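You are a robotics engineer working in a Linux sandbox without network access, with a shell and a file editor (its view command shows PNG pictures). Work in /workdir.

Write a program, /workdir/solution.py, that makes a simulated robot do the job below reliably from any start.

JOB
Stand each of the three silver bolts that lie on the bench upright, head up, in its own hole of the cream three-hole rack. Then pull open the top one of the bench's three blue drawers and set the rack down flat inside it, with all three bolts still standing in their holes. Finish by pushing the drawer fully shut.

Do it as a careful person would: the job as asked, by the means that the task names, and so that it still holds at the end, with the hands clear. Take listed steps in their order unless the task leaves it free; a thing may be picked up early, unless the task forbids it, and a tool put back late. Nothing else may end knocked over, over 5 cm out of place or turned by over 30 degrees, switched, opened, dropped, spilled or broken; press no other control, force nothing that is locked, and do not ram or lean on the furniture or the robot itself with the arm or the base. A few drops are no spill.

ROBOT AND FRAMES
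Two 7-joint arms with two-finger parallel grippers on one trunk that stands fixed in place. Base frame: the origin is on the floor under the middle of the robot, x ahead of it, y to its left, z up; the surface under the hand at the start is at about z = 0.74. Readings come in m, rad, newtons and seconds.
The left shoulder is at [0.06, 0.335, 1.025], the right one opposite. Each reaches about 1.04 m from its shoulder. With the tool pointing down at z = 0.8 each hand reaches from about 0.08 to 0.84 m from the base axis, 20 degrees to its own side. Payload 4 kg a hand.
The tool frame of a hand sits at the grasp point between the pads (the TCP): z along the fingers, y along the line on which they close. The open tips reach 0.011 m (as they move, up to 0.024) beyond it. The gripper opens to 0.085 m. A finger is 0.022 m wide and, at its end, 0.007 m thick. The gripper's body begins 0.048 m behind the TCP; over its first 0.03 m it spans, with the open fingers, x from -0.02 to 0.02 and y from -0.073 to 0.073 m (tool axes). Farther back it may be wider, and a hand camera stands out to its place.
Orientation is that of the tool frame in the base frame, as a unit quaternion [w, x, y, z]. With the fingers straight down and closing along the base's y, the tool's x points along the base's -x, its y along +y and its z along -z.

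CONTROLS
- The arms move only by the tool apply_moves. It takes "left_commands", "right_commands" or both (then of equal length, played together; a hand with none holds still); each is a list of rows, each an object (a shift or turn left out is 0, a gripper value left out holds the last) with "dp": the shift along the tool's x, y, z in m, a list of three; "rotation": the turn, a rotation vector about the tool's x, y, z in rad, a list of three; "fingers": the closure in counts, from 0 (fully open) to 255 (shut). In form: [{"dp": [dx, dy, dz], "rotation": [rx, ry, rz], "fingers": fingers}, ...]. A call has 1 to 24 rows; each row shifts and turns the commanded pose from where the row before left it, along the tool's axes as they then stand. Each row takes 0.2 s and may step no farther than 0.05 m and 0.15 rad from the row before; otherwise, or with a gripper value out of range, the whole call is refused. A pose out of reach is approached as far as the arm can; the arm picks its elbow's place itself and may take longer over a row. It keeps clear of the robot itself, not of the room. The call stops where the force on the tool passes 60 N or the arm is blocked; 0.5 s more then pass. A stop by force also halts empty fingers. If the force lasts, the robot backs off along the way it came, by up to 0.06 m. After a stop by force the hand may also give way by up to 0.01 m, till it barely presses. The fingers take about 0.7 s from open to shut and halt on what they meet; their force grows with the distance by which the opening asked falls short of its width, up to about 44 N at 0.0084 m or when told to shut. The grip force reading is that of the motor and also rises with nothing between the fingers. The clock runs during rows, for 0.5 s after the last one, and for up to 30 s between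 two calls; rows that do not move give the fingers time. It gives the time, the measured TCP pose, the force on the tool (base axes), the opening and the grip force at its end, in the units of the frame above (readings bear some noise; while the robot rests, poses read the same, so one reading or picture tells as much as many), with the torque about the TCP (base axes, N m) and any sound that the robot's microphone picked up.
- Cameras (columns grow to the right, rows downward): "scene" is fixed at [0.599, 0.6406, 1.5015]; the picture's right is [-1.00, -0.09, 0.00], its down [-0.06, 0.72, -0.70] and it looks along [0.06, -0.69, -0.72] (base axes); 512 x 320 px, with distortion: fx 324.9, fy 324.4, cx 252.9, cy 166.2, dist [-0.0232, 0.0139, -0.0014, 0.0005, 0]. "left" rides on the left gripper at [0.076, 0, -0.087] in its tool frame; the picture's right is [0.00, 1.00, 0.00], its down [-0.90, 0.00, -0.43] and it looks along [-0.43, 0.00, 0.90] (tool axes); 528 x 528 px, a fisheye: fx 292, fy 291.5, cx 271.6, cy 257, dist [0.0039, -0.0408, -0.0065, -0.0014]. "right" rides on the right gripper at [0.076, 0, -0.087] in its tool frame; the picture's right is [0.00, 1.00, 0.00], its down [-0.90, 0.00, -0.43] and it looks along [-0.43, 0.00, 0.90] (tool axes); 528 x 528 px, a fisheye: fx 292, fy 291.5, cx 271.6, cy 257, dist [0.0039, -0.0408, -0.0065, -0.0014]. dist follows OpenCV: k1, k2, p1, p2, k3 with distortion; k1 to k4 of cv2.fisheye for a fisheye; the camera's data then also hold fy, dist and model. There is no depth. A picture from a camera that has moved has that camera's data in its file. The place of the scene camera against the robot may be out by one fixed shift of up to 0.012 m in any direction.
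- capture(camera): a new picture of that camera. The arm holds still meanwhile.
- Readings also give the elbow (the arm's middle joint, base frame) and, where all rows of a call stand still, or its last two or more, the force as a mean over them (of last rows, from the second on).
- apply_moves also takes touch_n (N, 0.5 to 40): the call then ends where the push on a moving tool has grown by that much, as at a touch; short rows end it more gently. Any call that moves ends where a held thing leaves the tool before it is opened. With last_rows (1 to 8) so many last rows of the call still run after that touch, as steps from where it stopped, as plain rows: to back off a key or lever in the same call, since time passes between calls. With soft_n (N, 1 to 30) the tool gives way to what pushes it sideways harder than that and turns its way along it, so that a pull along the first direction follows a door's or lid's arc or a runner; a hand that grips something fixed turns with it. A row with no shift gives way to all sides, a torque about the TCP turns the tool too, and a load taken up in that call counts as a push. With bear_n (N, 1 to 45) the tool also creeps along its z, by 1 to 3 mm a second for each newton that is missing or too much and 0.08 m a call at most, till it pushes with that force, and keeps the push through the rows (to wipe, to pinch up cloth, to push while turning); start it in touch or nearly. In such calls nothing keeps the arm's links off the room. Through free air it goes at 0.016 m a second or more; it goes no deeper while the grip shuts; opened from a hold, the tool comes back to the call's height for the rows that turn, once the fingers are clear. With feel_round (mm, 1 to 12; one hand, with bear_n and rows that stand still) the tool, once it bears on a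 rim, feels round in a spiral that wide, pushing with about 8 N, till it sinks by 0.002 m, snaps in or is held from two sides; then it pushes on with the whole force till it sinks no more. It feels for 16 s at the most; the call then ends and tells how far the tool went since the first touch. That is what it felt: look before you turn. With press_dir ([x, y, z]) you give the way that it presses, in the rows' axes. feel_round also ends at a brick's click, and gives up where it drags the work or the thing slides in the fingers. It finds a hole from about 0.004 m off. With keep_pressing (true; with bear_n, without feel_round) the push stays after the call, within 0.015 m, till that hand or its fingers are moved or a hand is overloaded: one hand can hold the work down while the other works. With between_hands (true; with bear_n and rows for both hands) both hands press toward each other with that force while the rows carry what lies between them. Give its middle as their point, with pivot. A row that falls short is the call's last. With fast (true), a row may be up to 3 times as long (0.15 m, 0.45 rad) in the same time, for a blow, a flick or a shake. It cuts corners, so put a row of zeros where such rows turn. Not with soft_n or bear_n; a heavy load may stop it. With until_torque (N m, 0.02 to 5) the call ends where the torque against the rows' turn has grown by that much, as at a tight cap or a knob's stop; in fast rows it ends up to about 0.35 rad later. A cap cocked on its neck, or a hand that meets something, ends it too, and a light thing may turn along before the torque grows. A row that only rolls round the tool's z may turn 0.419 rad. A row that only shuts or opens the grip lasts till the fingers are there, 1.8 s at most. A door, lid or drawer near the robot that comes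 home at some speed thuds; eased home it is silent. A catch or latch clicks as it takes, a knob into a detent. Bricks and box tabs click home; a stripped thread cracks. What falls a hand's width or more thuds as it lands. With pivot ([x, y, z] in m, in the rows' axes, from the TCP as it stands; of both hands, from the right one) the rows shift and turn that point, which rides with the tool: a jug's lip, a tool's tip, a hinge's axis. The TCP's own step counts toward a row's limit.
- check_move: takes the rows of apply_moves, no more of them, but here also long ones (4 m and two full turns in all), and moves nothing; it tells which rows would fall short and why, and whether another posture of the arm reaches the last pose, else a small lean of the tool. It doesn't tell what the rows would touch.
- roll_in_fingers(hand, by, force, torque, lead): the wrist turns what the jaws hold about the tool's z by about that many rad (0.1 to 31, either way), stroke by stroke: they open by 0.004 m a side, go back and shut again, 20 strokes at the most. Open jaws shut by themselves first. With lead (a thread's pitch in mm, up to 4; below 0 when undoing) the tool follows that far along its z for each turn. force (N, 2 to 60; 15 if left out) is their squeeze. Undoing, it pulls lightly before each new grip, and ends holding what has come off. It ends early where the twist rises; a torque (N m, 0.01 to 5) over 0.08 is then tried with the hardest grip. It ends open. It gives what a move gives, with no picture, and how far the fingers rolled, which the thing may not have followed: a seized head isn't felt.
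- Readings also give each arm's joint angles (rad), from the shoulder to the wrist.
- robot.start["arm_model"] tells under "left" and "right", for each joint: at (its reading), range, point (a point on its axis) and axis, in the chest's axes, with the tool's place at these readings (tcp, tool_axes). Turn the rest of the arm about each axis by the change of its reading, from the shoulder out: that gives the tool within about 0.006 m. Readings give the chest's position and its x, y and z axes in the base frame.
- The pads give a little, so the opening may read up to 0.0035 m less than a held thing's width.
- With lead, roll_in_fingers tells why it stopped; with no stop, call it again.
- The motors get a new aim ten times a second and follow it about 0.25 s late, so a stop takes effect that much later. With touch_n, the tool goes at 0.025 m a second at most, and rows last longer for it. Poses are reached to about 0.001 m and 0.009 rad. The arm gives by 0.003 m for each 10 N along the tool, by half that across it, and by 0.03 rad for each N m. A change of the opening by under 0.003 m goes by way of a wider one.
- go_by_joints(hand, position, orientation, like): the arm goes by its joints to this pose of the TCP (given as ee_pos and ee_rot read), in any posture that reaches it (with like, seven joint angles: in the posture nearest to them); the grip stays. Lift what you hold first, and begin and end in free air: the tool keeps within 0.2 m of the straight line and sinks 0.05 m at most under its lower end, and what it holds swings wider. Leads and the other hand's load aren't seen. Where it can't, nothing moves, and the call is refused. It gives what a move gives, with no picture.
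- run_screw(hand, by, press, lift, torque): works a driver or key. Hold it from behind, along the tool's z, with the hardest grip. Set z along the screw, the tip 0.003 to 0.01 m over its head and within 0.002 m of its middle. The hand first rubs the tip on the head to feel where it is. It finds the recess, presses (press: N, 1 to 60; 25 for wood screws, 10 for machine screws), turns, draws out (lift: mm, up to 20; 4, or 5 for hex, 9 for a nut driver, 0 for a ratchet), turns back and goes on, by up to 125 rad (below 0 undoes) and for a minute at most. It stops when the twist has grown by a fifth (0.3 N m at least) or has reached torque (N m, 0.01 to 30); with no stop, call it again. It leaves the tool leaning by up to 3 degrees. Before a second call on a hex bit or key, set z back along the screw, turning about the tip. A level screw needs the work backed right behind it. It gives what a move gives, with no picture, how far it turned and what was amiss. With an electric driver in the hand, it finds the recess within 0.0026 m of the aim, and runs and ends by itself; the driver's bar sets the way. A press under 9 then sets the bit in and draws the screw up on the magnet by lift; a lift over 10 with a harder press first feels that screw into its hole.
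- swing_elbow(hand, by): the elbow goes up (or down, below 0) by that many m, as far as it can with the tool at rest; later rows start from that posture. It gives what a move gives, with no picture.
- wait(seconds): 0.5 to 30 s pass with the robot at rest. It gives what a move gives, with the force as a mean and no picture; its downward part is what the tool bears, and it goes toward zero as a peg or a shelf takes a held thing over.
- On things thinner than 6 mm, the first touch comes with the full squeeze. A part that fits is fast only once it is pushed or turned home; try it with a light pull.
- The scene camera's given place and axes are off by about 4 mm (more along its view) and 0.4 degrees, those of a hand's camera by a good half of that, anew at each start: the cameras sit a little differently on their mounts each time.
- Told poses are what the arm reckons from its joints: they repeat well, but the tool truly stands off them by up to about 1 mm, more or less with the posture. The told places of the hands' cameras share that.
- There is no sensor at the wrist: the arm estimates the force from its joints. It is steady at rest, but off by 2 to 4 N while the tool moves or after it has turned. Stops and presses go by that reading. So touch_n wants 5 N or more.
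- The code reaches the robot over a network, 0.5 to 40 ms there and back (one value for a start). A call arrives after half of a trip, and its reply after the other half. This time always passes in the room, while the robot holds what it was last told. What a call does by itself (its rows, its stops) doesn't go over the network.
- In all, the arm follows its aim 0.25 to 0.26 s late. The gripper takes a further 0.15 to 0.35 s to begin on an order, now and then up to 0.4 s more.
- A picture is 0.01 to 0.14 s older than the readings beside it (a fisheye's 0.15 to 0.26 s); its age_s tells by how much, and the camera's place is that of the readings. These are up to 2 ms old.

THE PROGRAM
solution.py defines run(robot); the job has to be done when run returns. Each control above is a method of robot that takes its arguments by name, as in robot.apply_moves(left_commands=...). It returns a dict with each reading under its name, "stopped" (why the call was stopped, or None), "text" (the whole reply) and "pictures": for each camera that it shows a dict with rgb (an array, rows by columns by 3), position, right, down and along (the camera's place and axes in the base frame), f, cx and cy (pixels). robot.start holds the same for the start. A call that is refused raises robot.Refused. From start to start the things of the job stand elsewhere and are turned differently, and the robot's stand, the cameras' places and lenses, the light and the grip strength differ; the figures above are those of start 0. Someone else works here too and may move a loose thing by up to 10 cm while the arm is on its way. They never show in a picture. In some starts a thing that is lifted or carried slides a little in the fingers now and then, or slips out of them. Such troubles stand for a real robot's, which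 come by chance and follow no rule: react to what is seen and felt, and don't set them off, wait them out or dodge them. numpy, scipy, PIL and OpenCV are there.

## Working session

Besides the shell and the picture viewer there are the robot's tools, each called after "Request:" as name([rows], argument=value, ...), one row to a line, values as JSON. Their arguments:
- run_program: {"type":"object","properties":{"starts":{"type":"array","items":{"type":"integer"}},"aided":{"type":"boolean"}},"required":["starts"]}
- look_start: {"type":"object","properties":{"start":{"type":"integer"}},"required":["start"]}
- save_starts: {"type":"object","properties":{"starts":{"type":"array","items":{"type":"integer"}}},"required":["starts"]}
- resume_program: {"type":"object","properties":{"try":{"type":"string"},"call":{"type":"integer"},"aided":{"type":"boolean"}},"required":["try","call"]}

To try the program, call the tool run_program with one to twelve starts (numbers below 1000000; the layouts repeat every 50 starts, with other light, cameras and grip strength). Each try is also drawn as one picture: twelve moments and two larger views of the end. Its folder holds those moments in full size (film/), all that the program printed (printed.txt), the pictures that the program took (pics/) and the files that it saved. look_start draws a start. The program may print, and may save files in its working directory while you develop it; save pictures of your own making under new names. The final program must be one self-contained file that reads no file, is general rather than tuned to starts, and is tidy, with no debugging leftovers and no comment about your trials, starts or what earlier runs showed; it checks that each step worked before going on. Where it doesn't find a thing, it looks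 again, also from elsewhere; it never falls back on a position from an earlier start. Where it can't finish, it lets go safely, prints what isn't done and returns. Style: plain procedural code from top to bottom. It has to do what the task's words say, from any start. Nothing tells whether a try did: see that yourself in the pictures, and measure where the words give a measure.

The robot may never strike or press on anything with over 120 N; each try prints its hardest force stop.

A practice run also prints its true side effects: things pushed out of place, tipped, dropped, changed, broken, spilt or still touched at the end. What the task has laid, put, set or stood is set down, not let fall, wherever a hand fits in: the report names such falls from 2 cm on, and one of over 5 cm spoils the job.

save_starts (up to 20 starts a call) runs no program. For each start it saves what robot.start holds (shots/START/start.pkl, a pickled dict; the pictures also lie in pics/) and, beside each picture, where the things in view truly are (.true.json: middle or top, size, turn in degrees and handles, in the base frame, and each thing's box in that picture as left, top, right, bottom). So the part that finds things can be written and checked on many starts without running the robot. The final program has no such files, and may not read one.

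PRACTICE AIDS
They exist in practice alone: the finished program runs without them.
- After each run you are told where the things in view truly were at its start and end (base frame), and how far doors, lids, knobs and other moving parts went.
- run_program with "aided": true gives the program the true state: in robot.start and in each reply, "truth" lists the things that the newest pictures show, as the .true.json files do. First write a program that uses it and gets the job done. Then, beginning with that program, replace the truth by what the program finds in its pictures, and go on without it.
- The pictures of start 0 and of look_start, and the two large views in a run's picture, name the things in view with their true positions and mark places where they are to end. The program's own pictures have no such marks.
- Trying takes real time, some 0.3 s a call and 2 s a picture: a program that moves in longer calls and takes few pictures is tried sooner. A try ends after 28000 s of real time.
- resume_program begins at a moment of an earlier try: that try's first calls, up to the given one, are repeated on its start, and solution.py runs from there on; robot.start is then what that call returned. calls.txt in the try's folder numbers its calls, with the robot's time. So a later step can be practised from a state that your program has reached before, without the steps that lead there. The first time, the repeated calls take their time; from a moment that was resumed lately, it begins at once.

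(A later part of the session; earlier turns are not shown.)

View /workdir/tmp/s40.png

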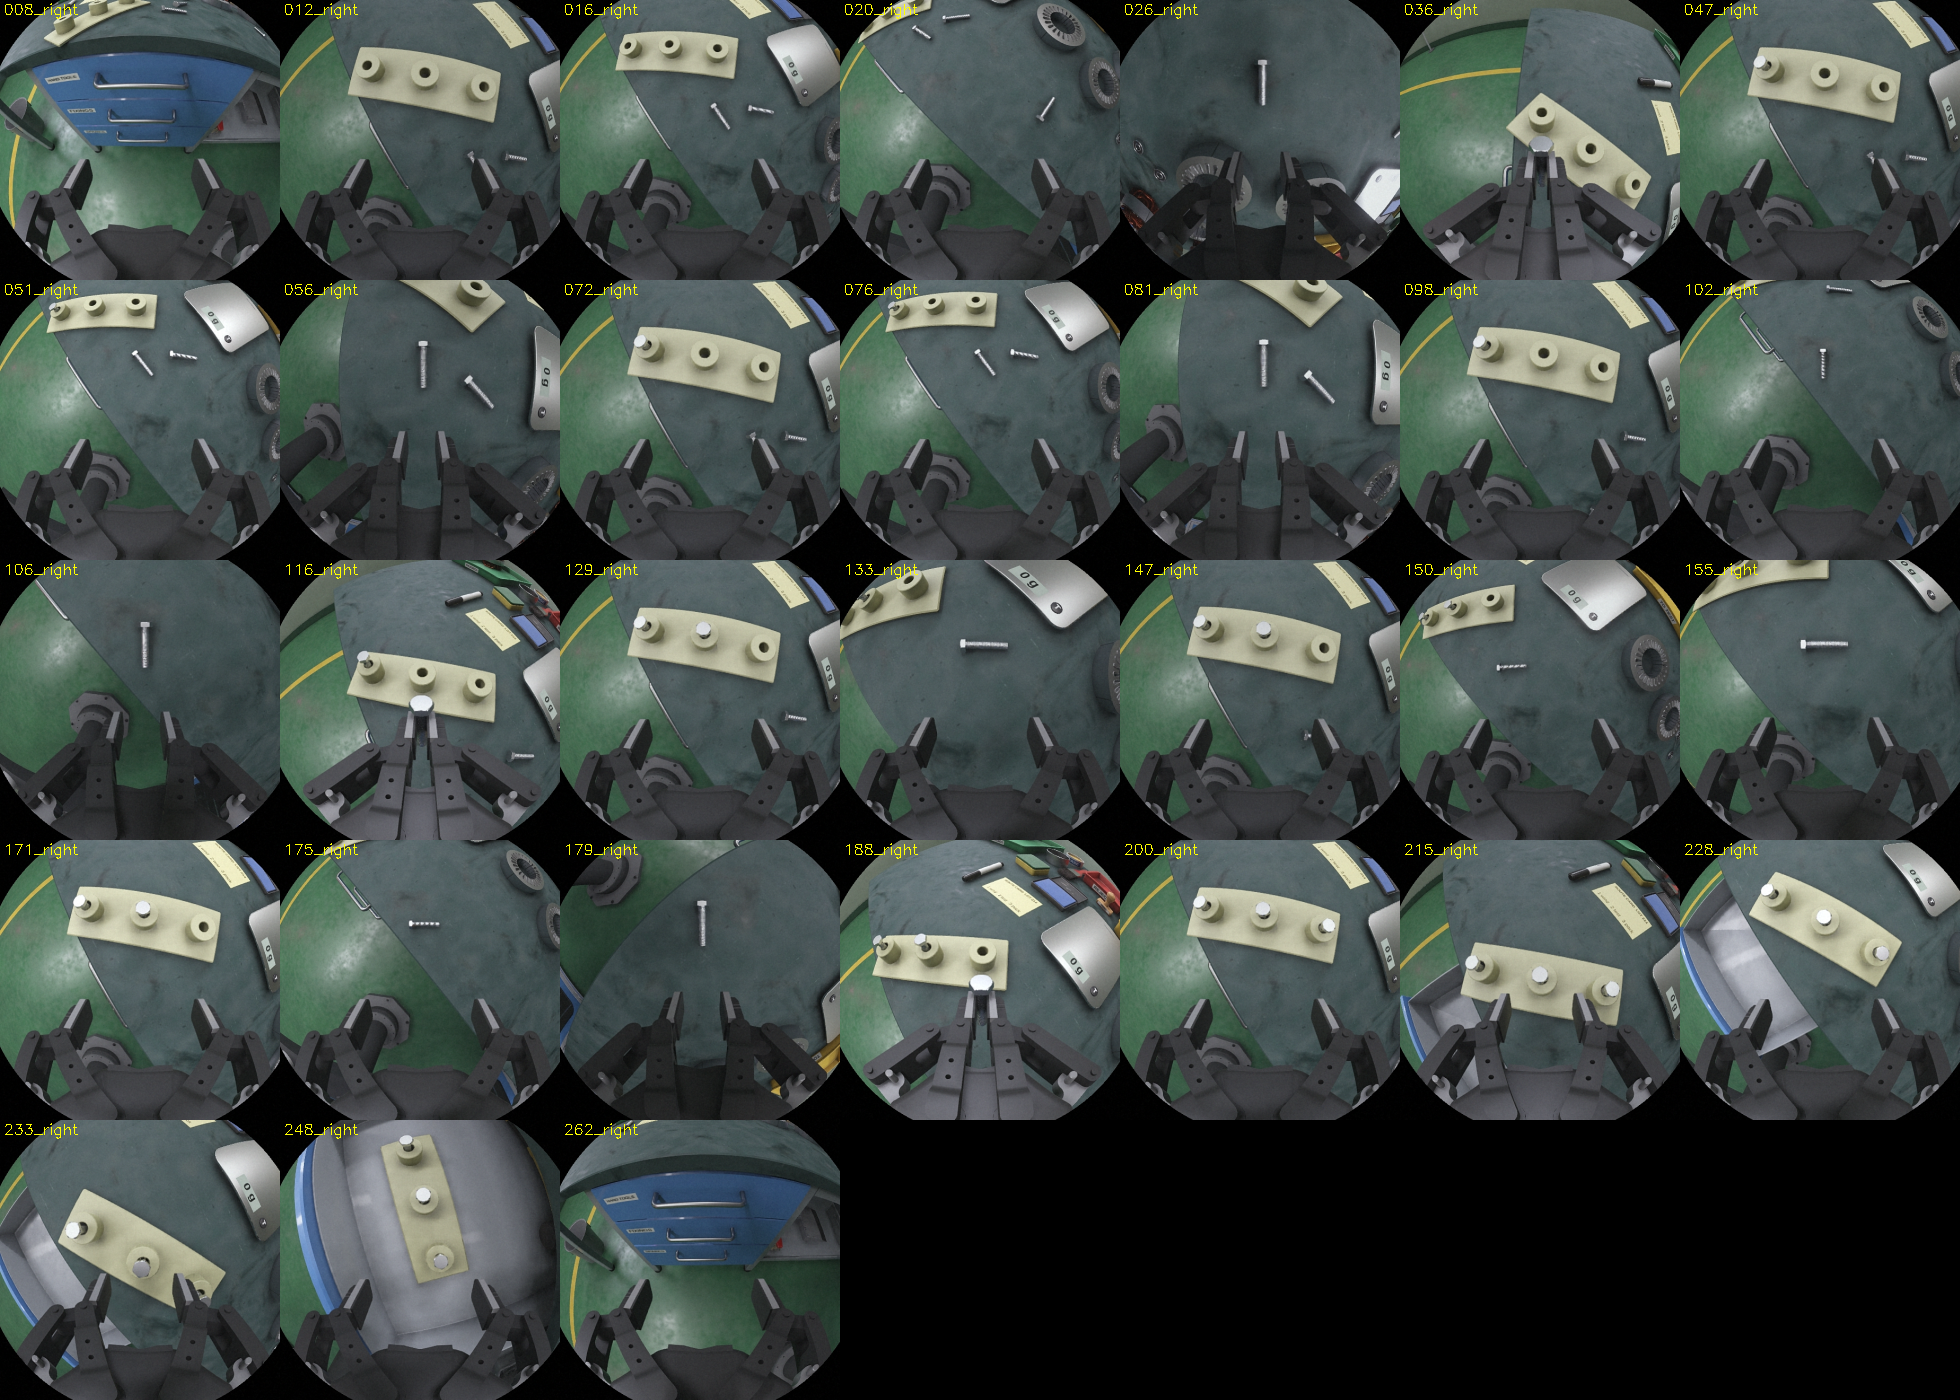

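View /workdir/tmp/s44.png

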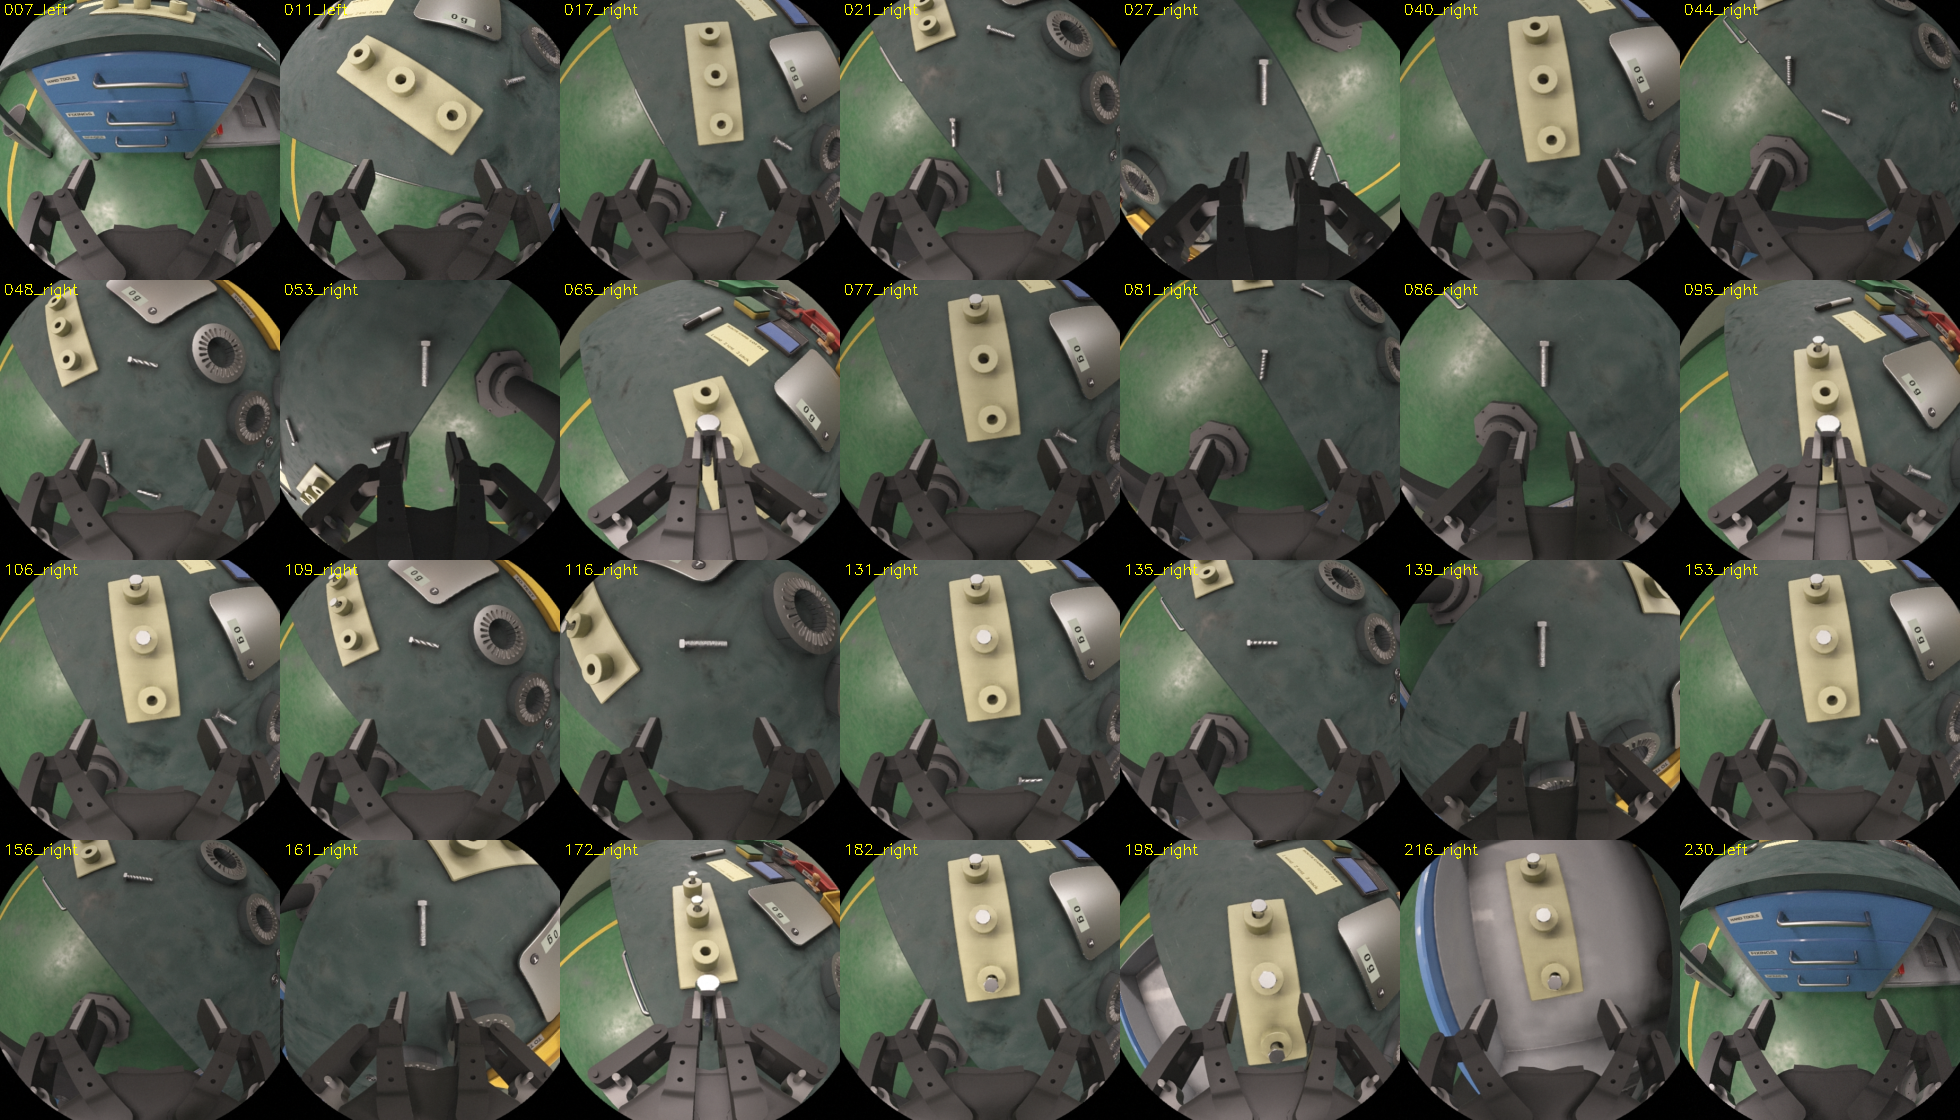

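View /workdir/tmp/s49.png

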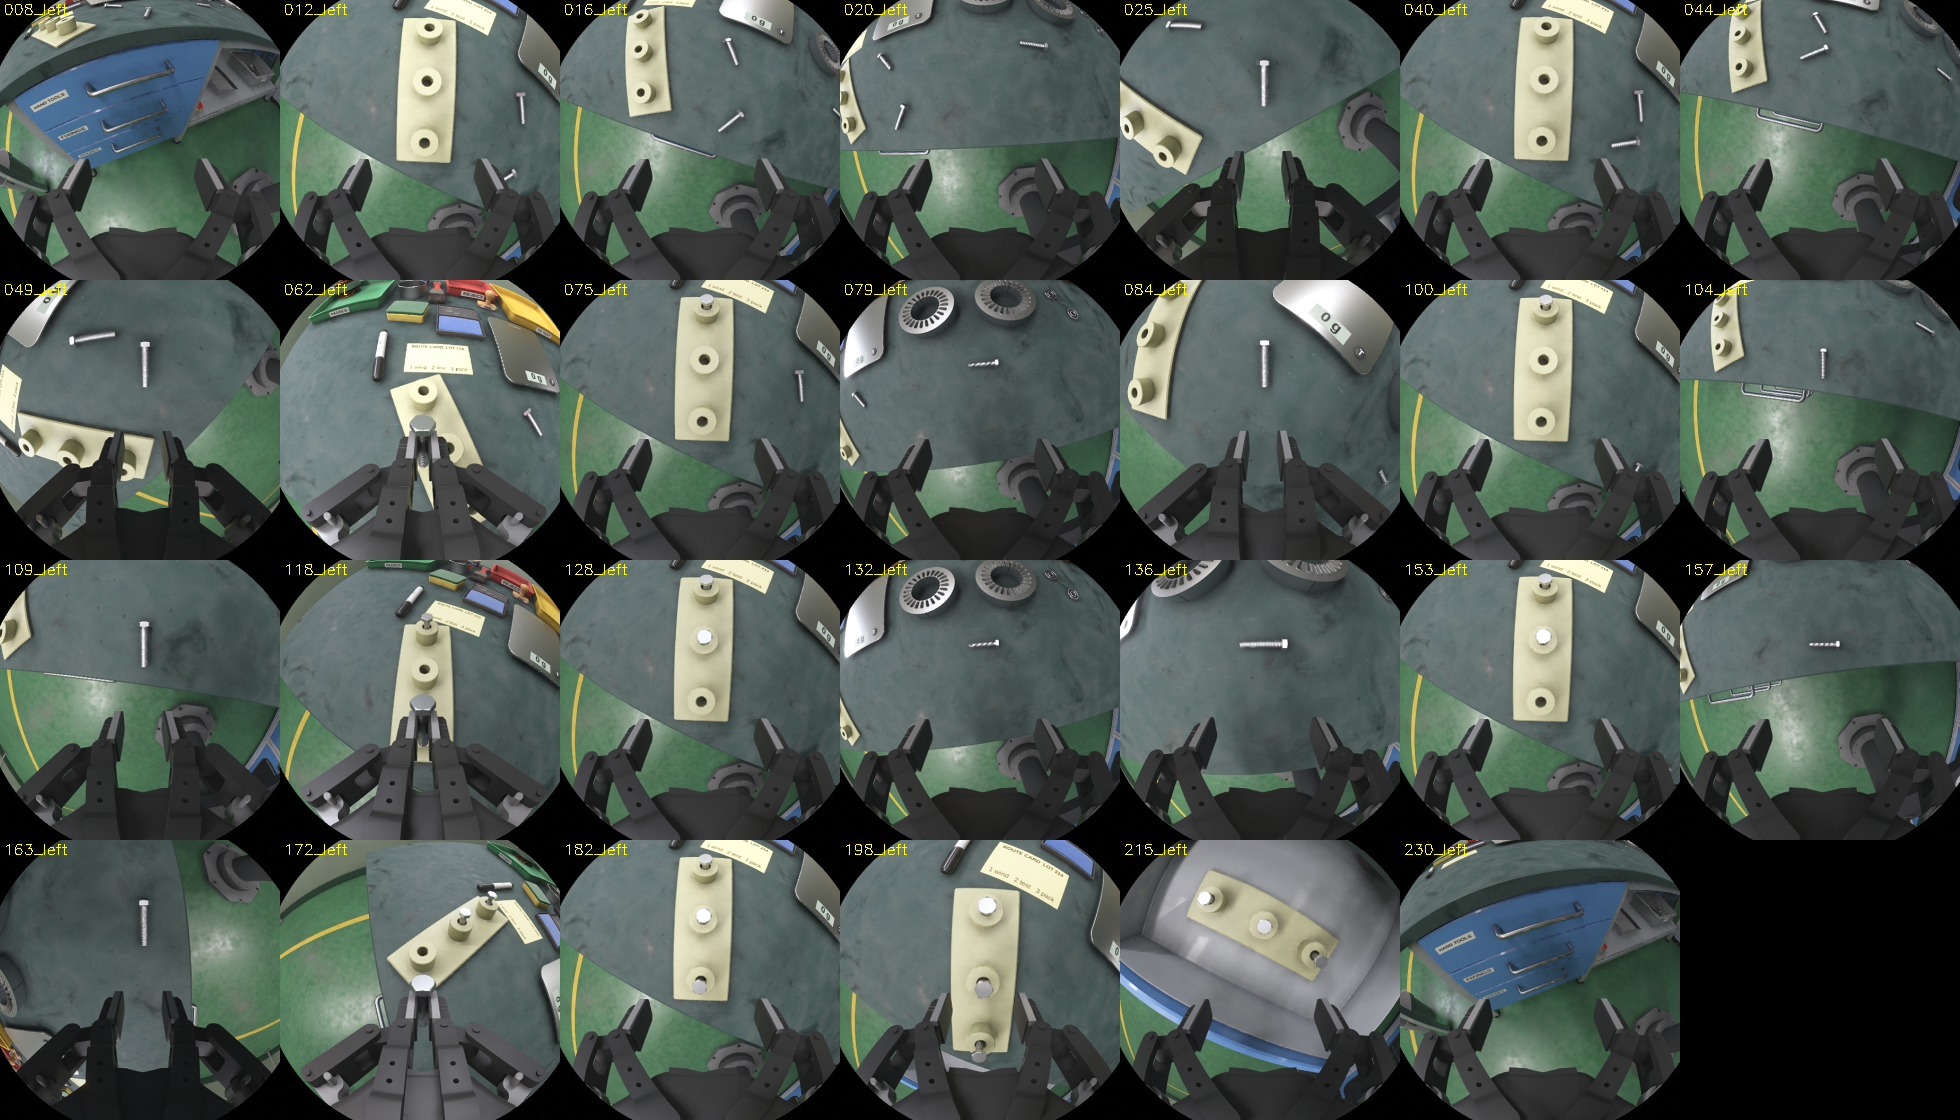

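View /workdir/tmp/s41.png

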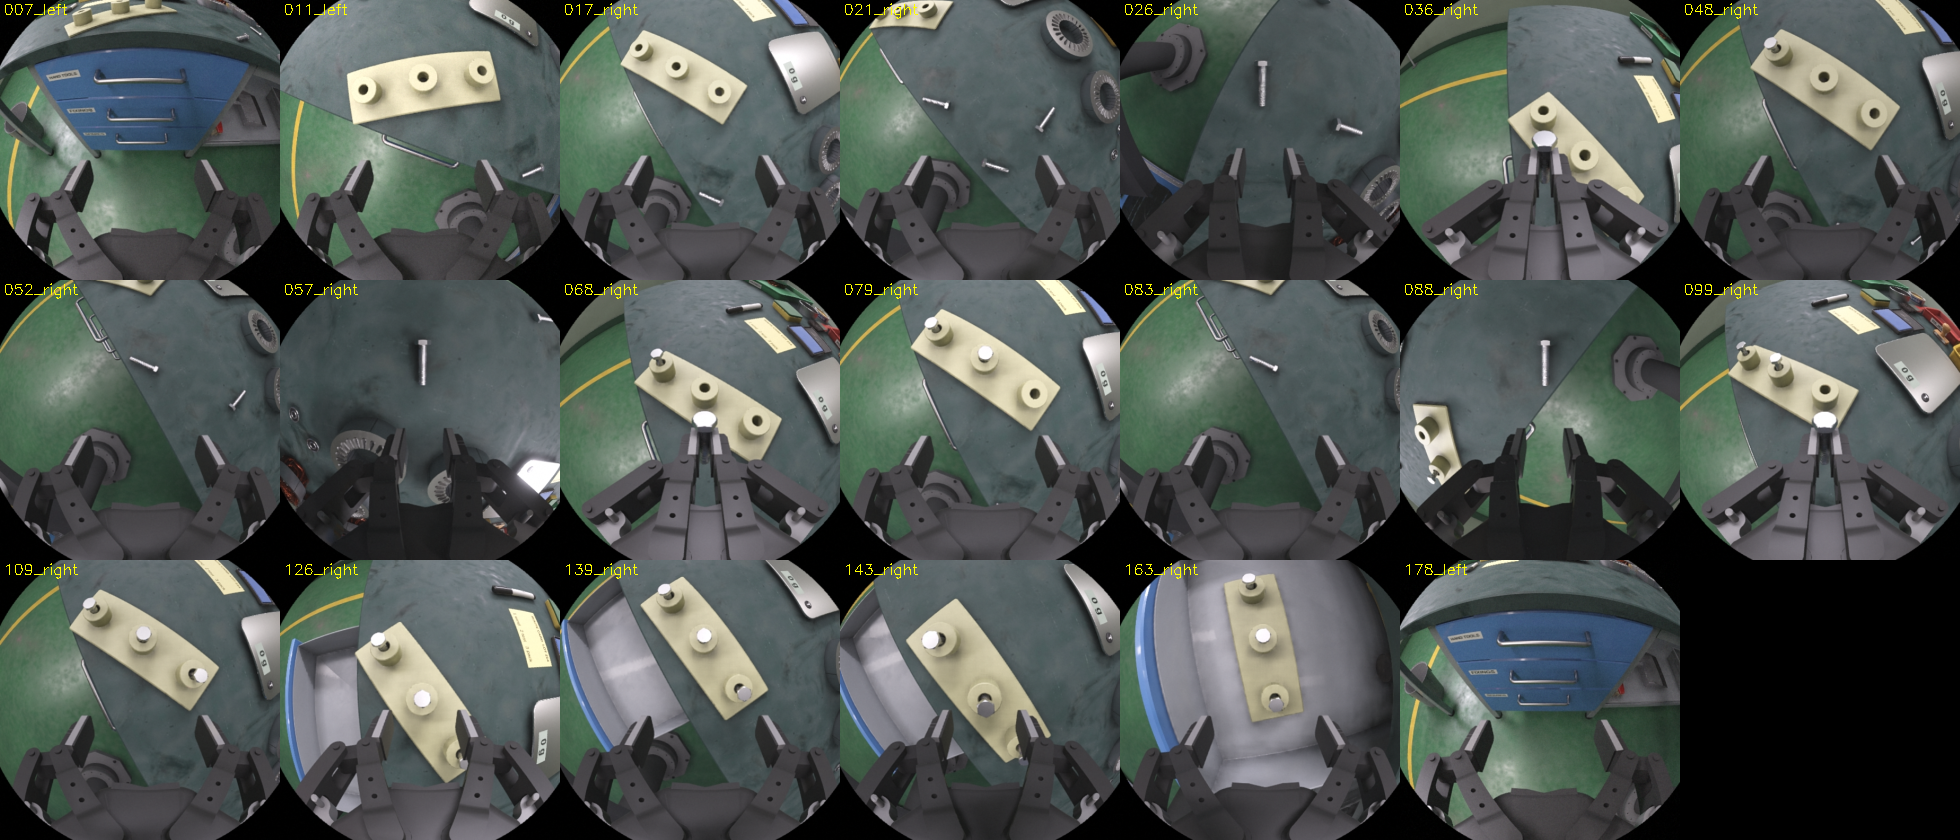

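View /workdir/tmp/s42.png

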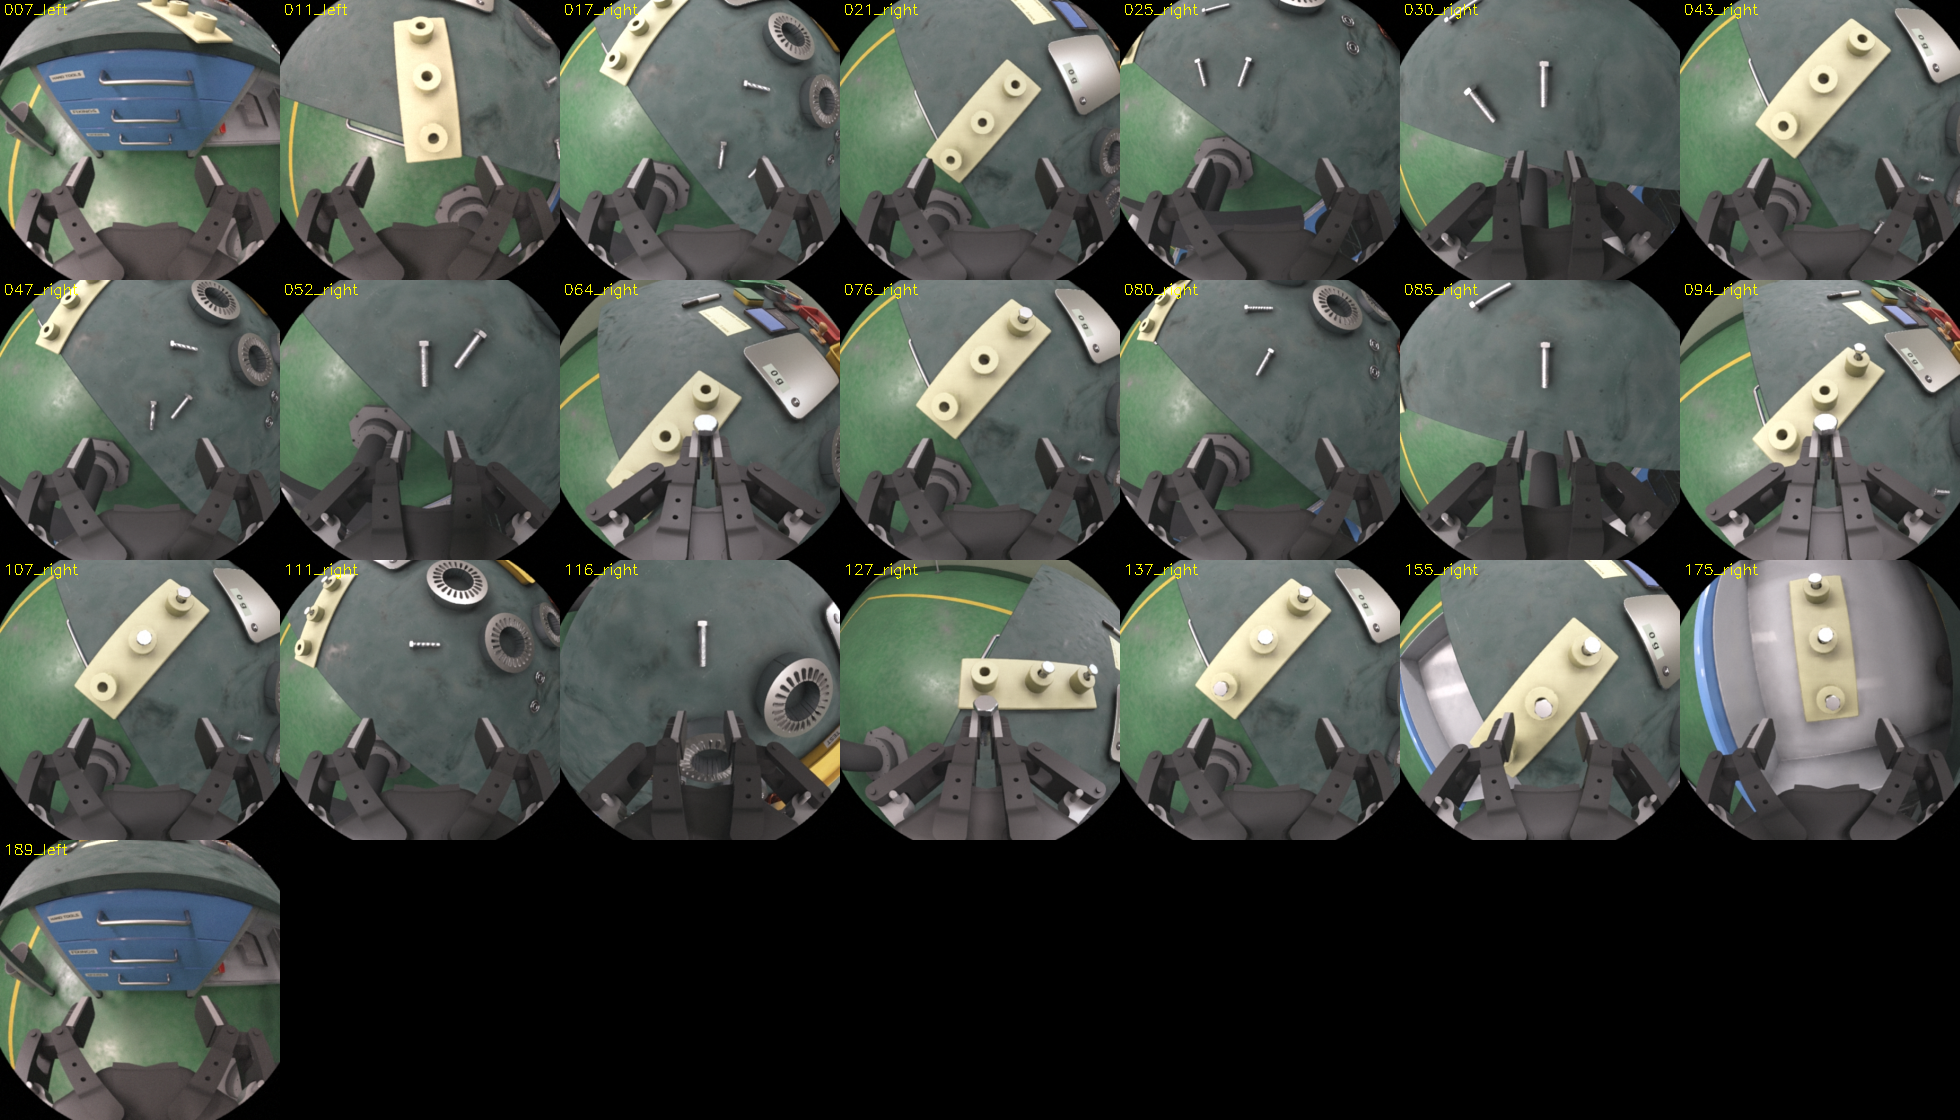

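View /workdir/tmp/s48.png

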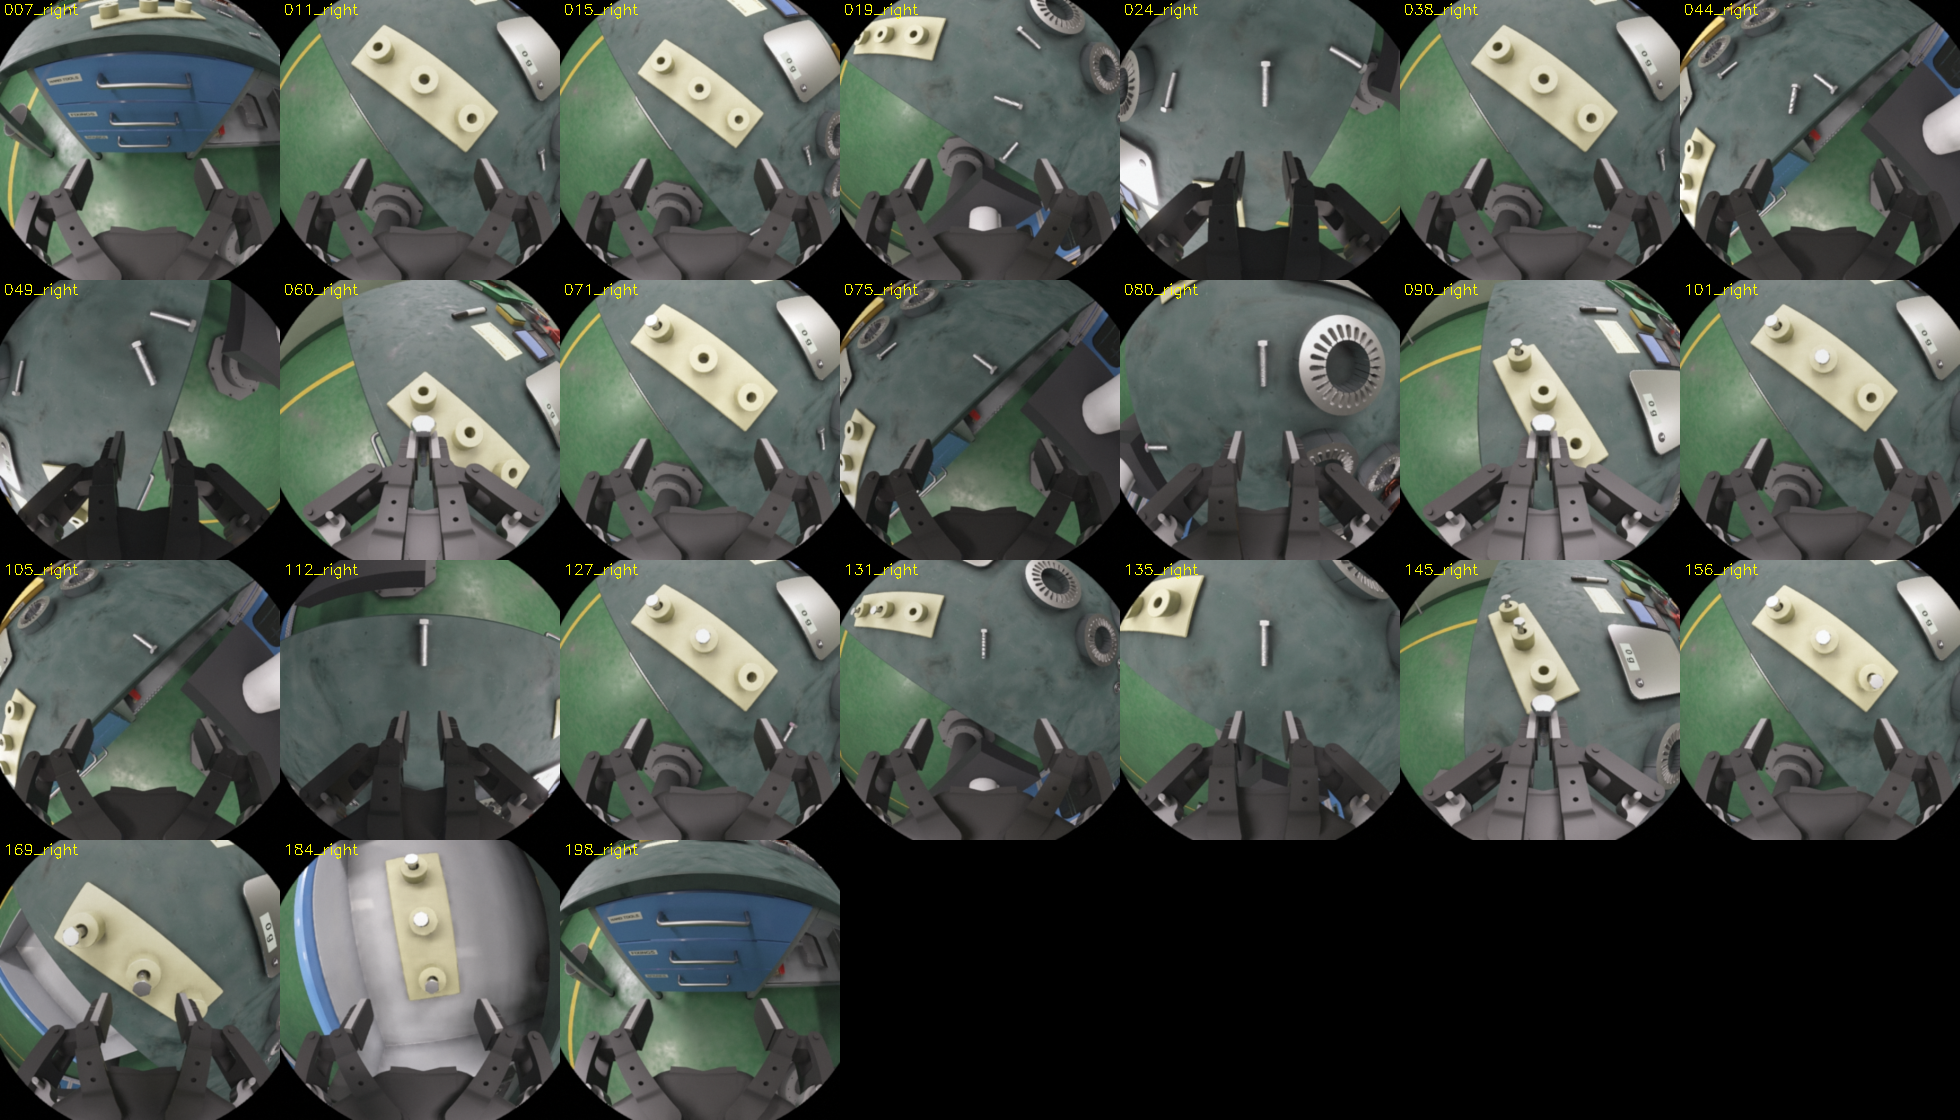

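```bash
cd /workdir && cat > tmp/v.py <<'E'
import cv2,numpy as np
for a,b in ((43,45),(46,47)):
    cv2.imwrite(f'tmp/p{a}.png',np.vstack([cv2.imread(f'tmp/s{a}.png'),cv2.imread(f'tmp/s{b}.png')]))
E
python3 tmp/v.py
```

```text
(no output)
```

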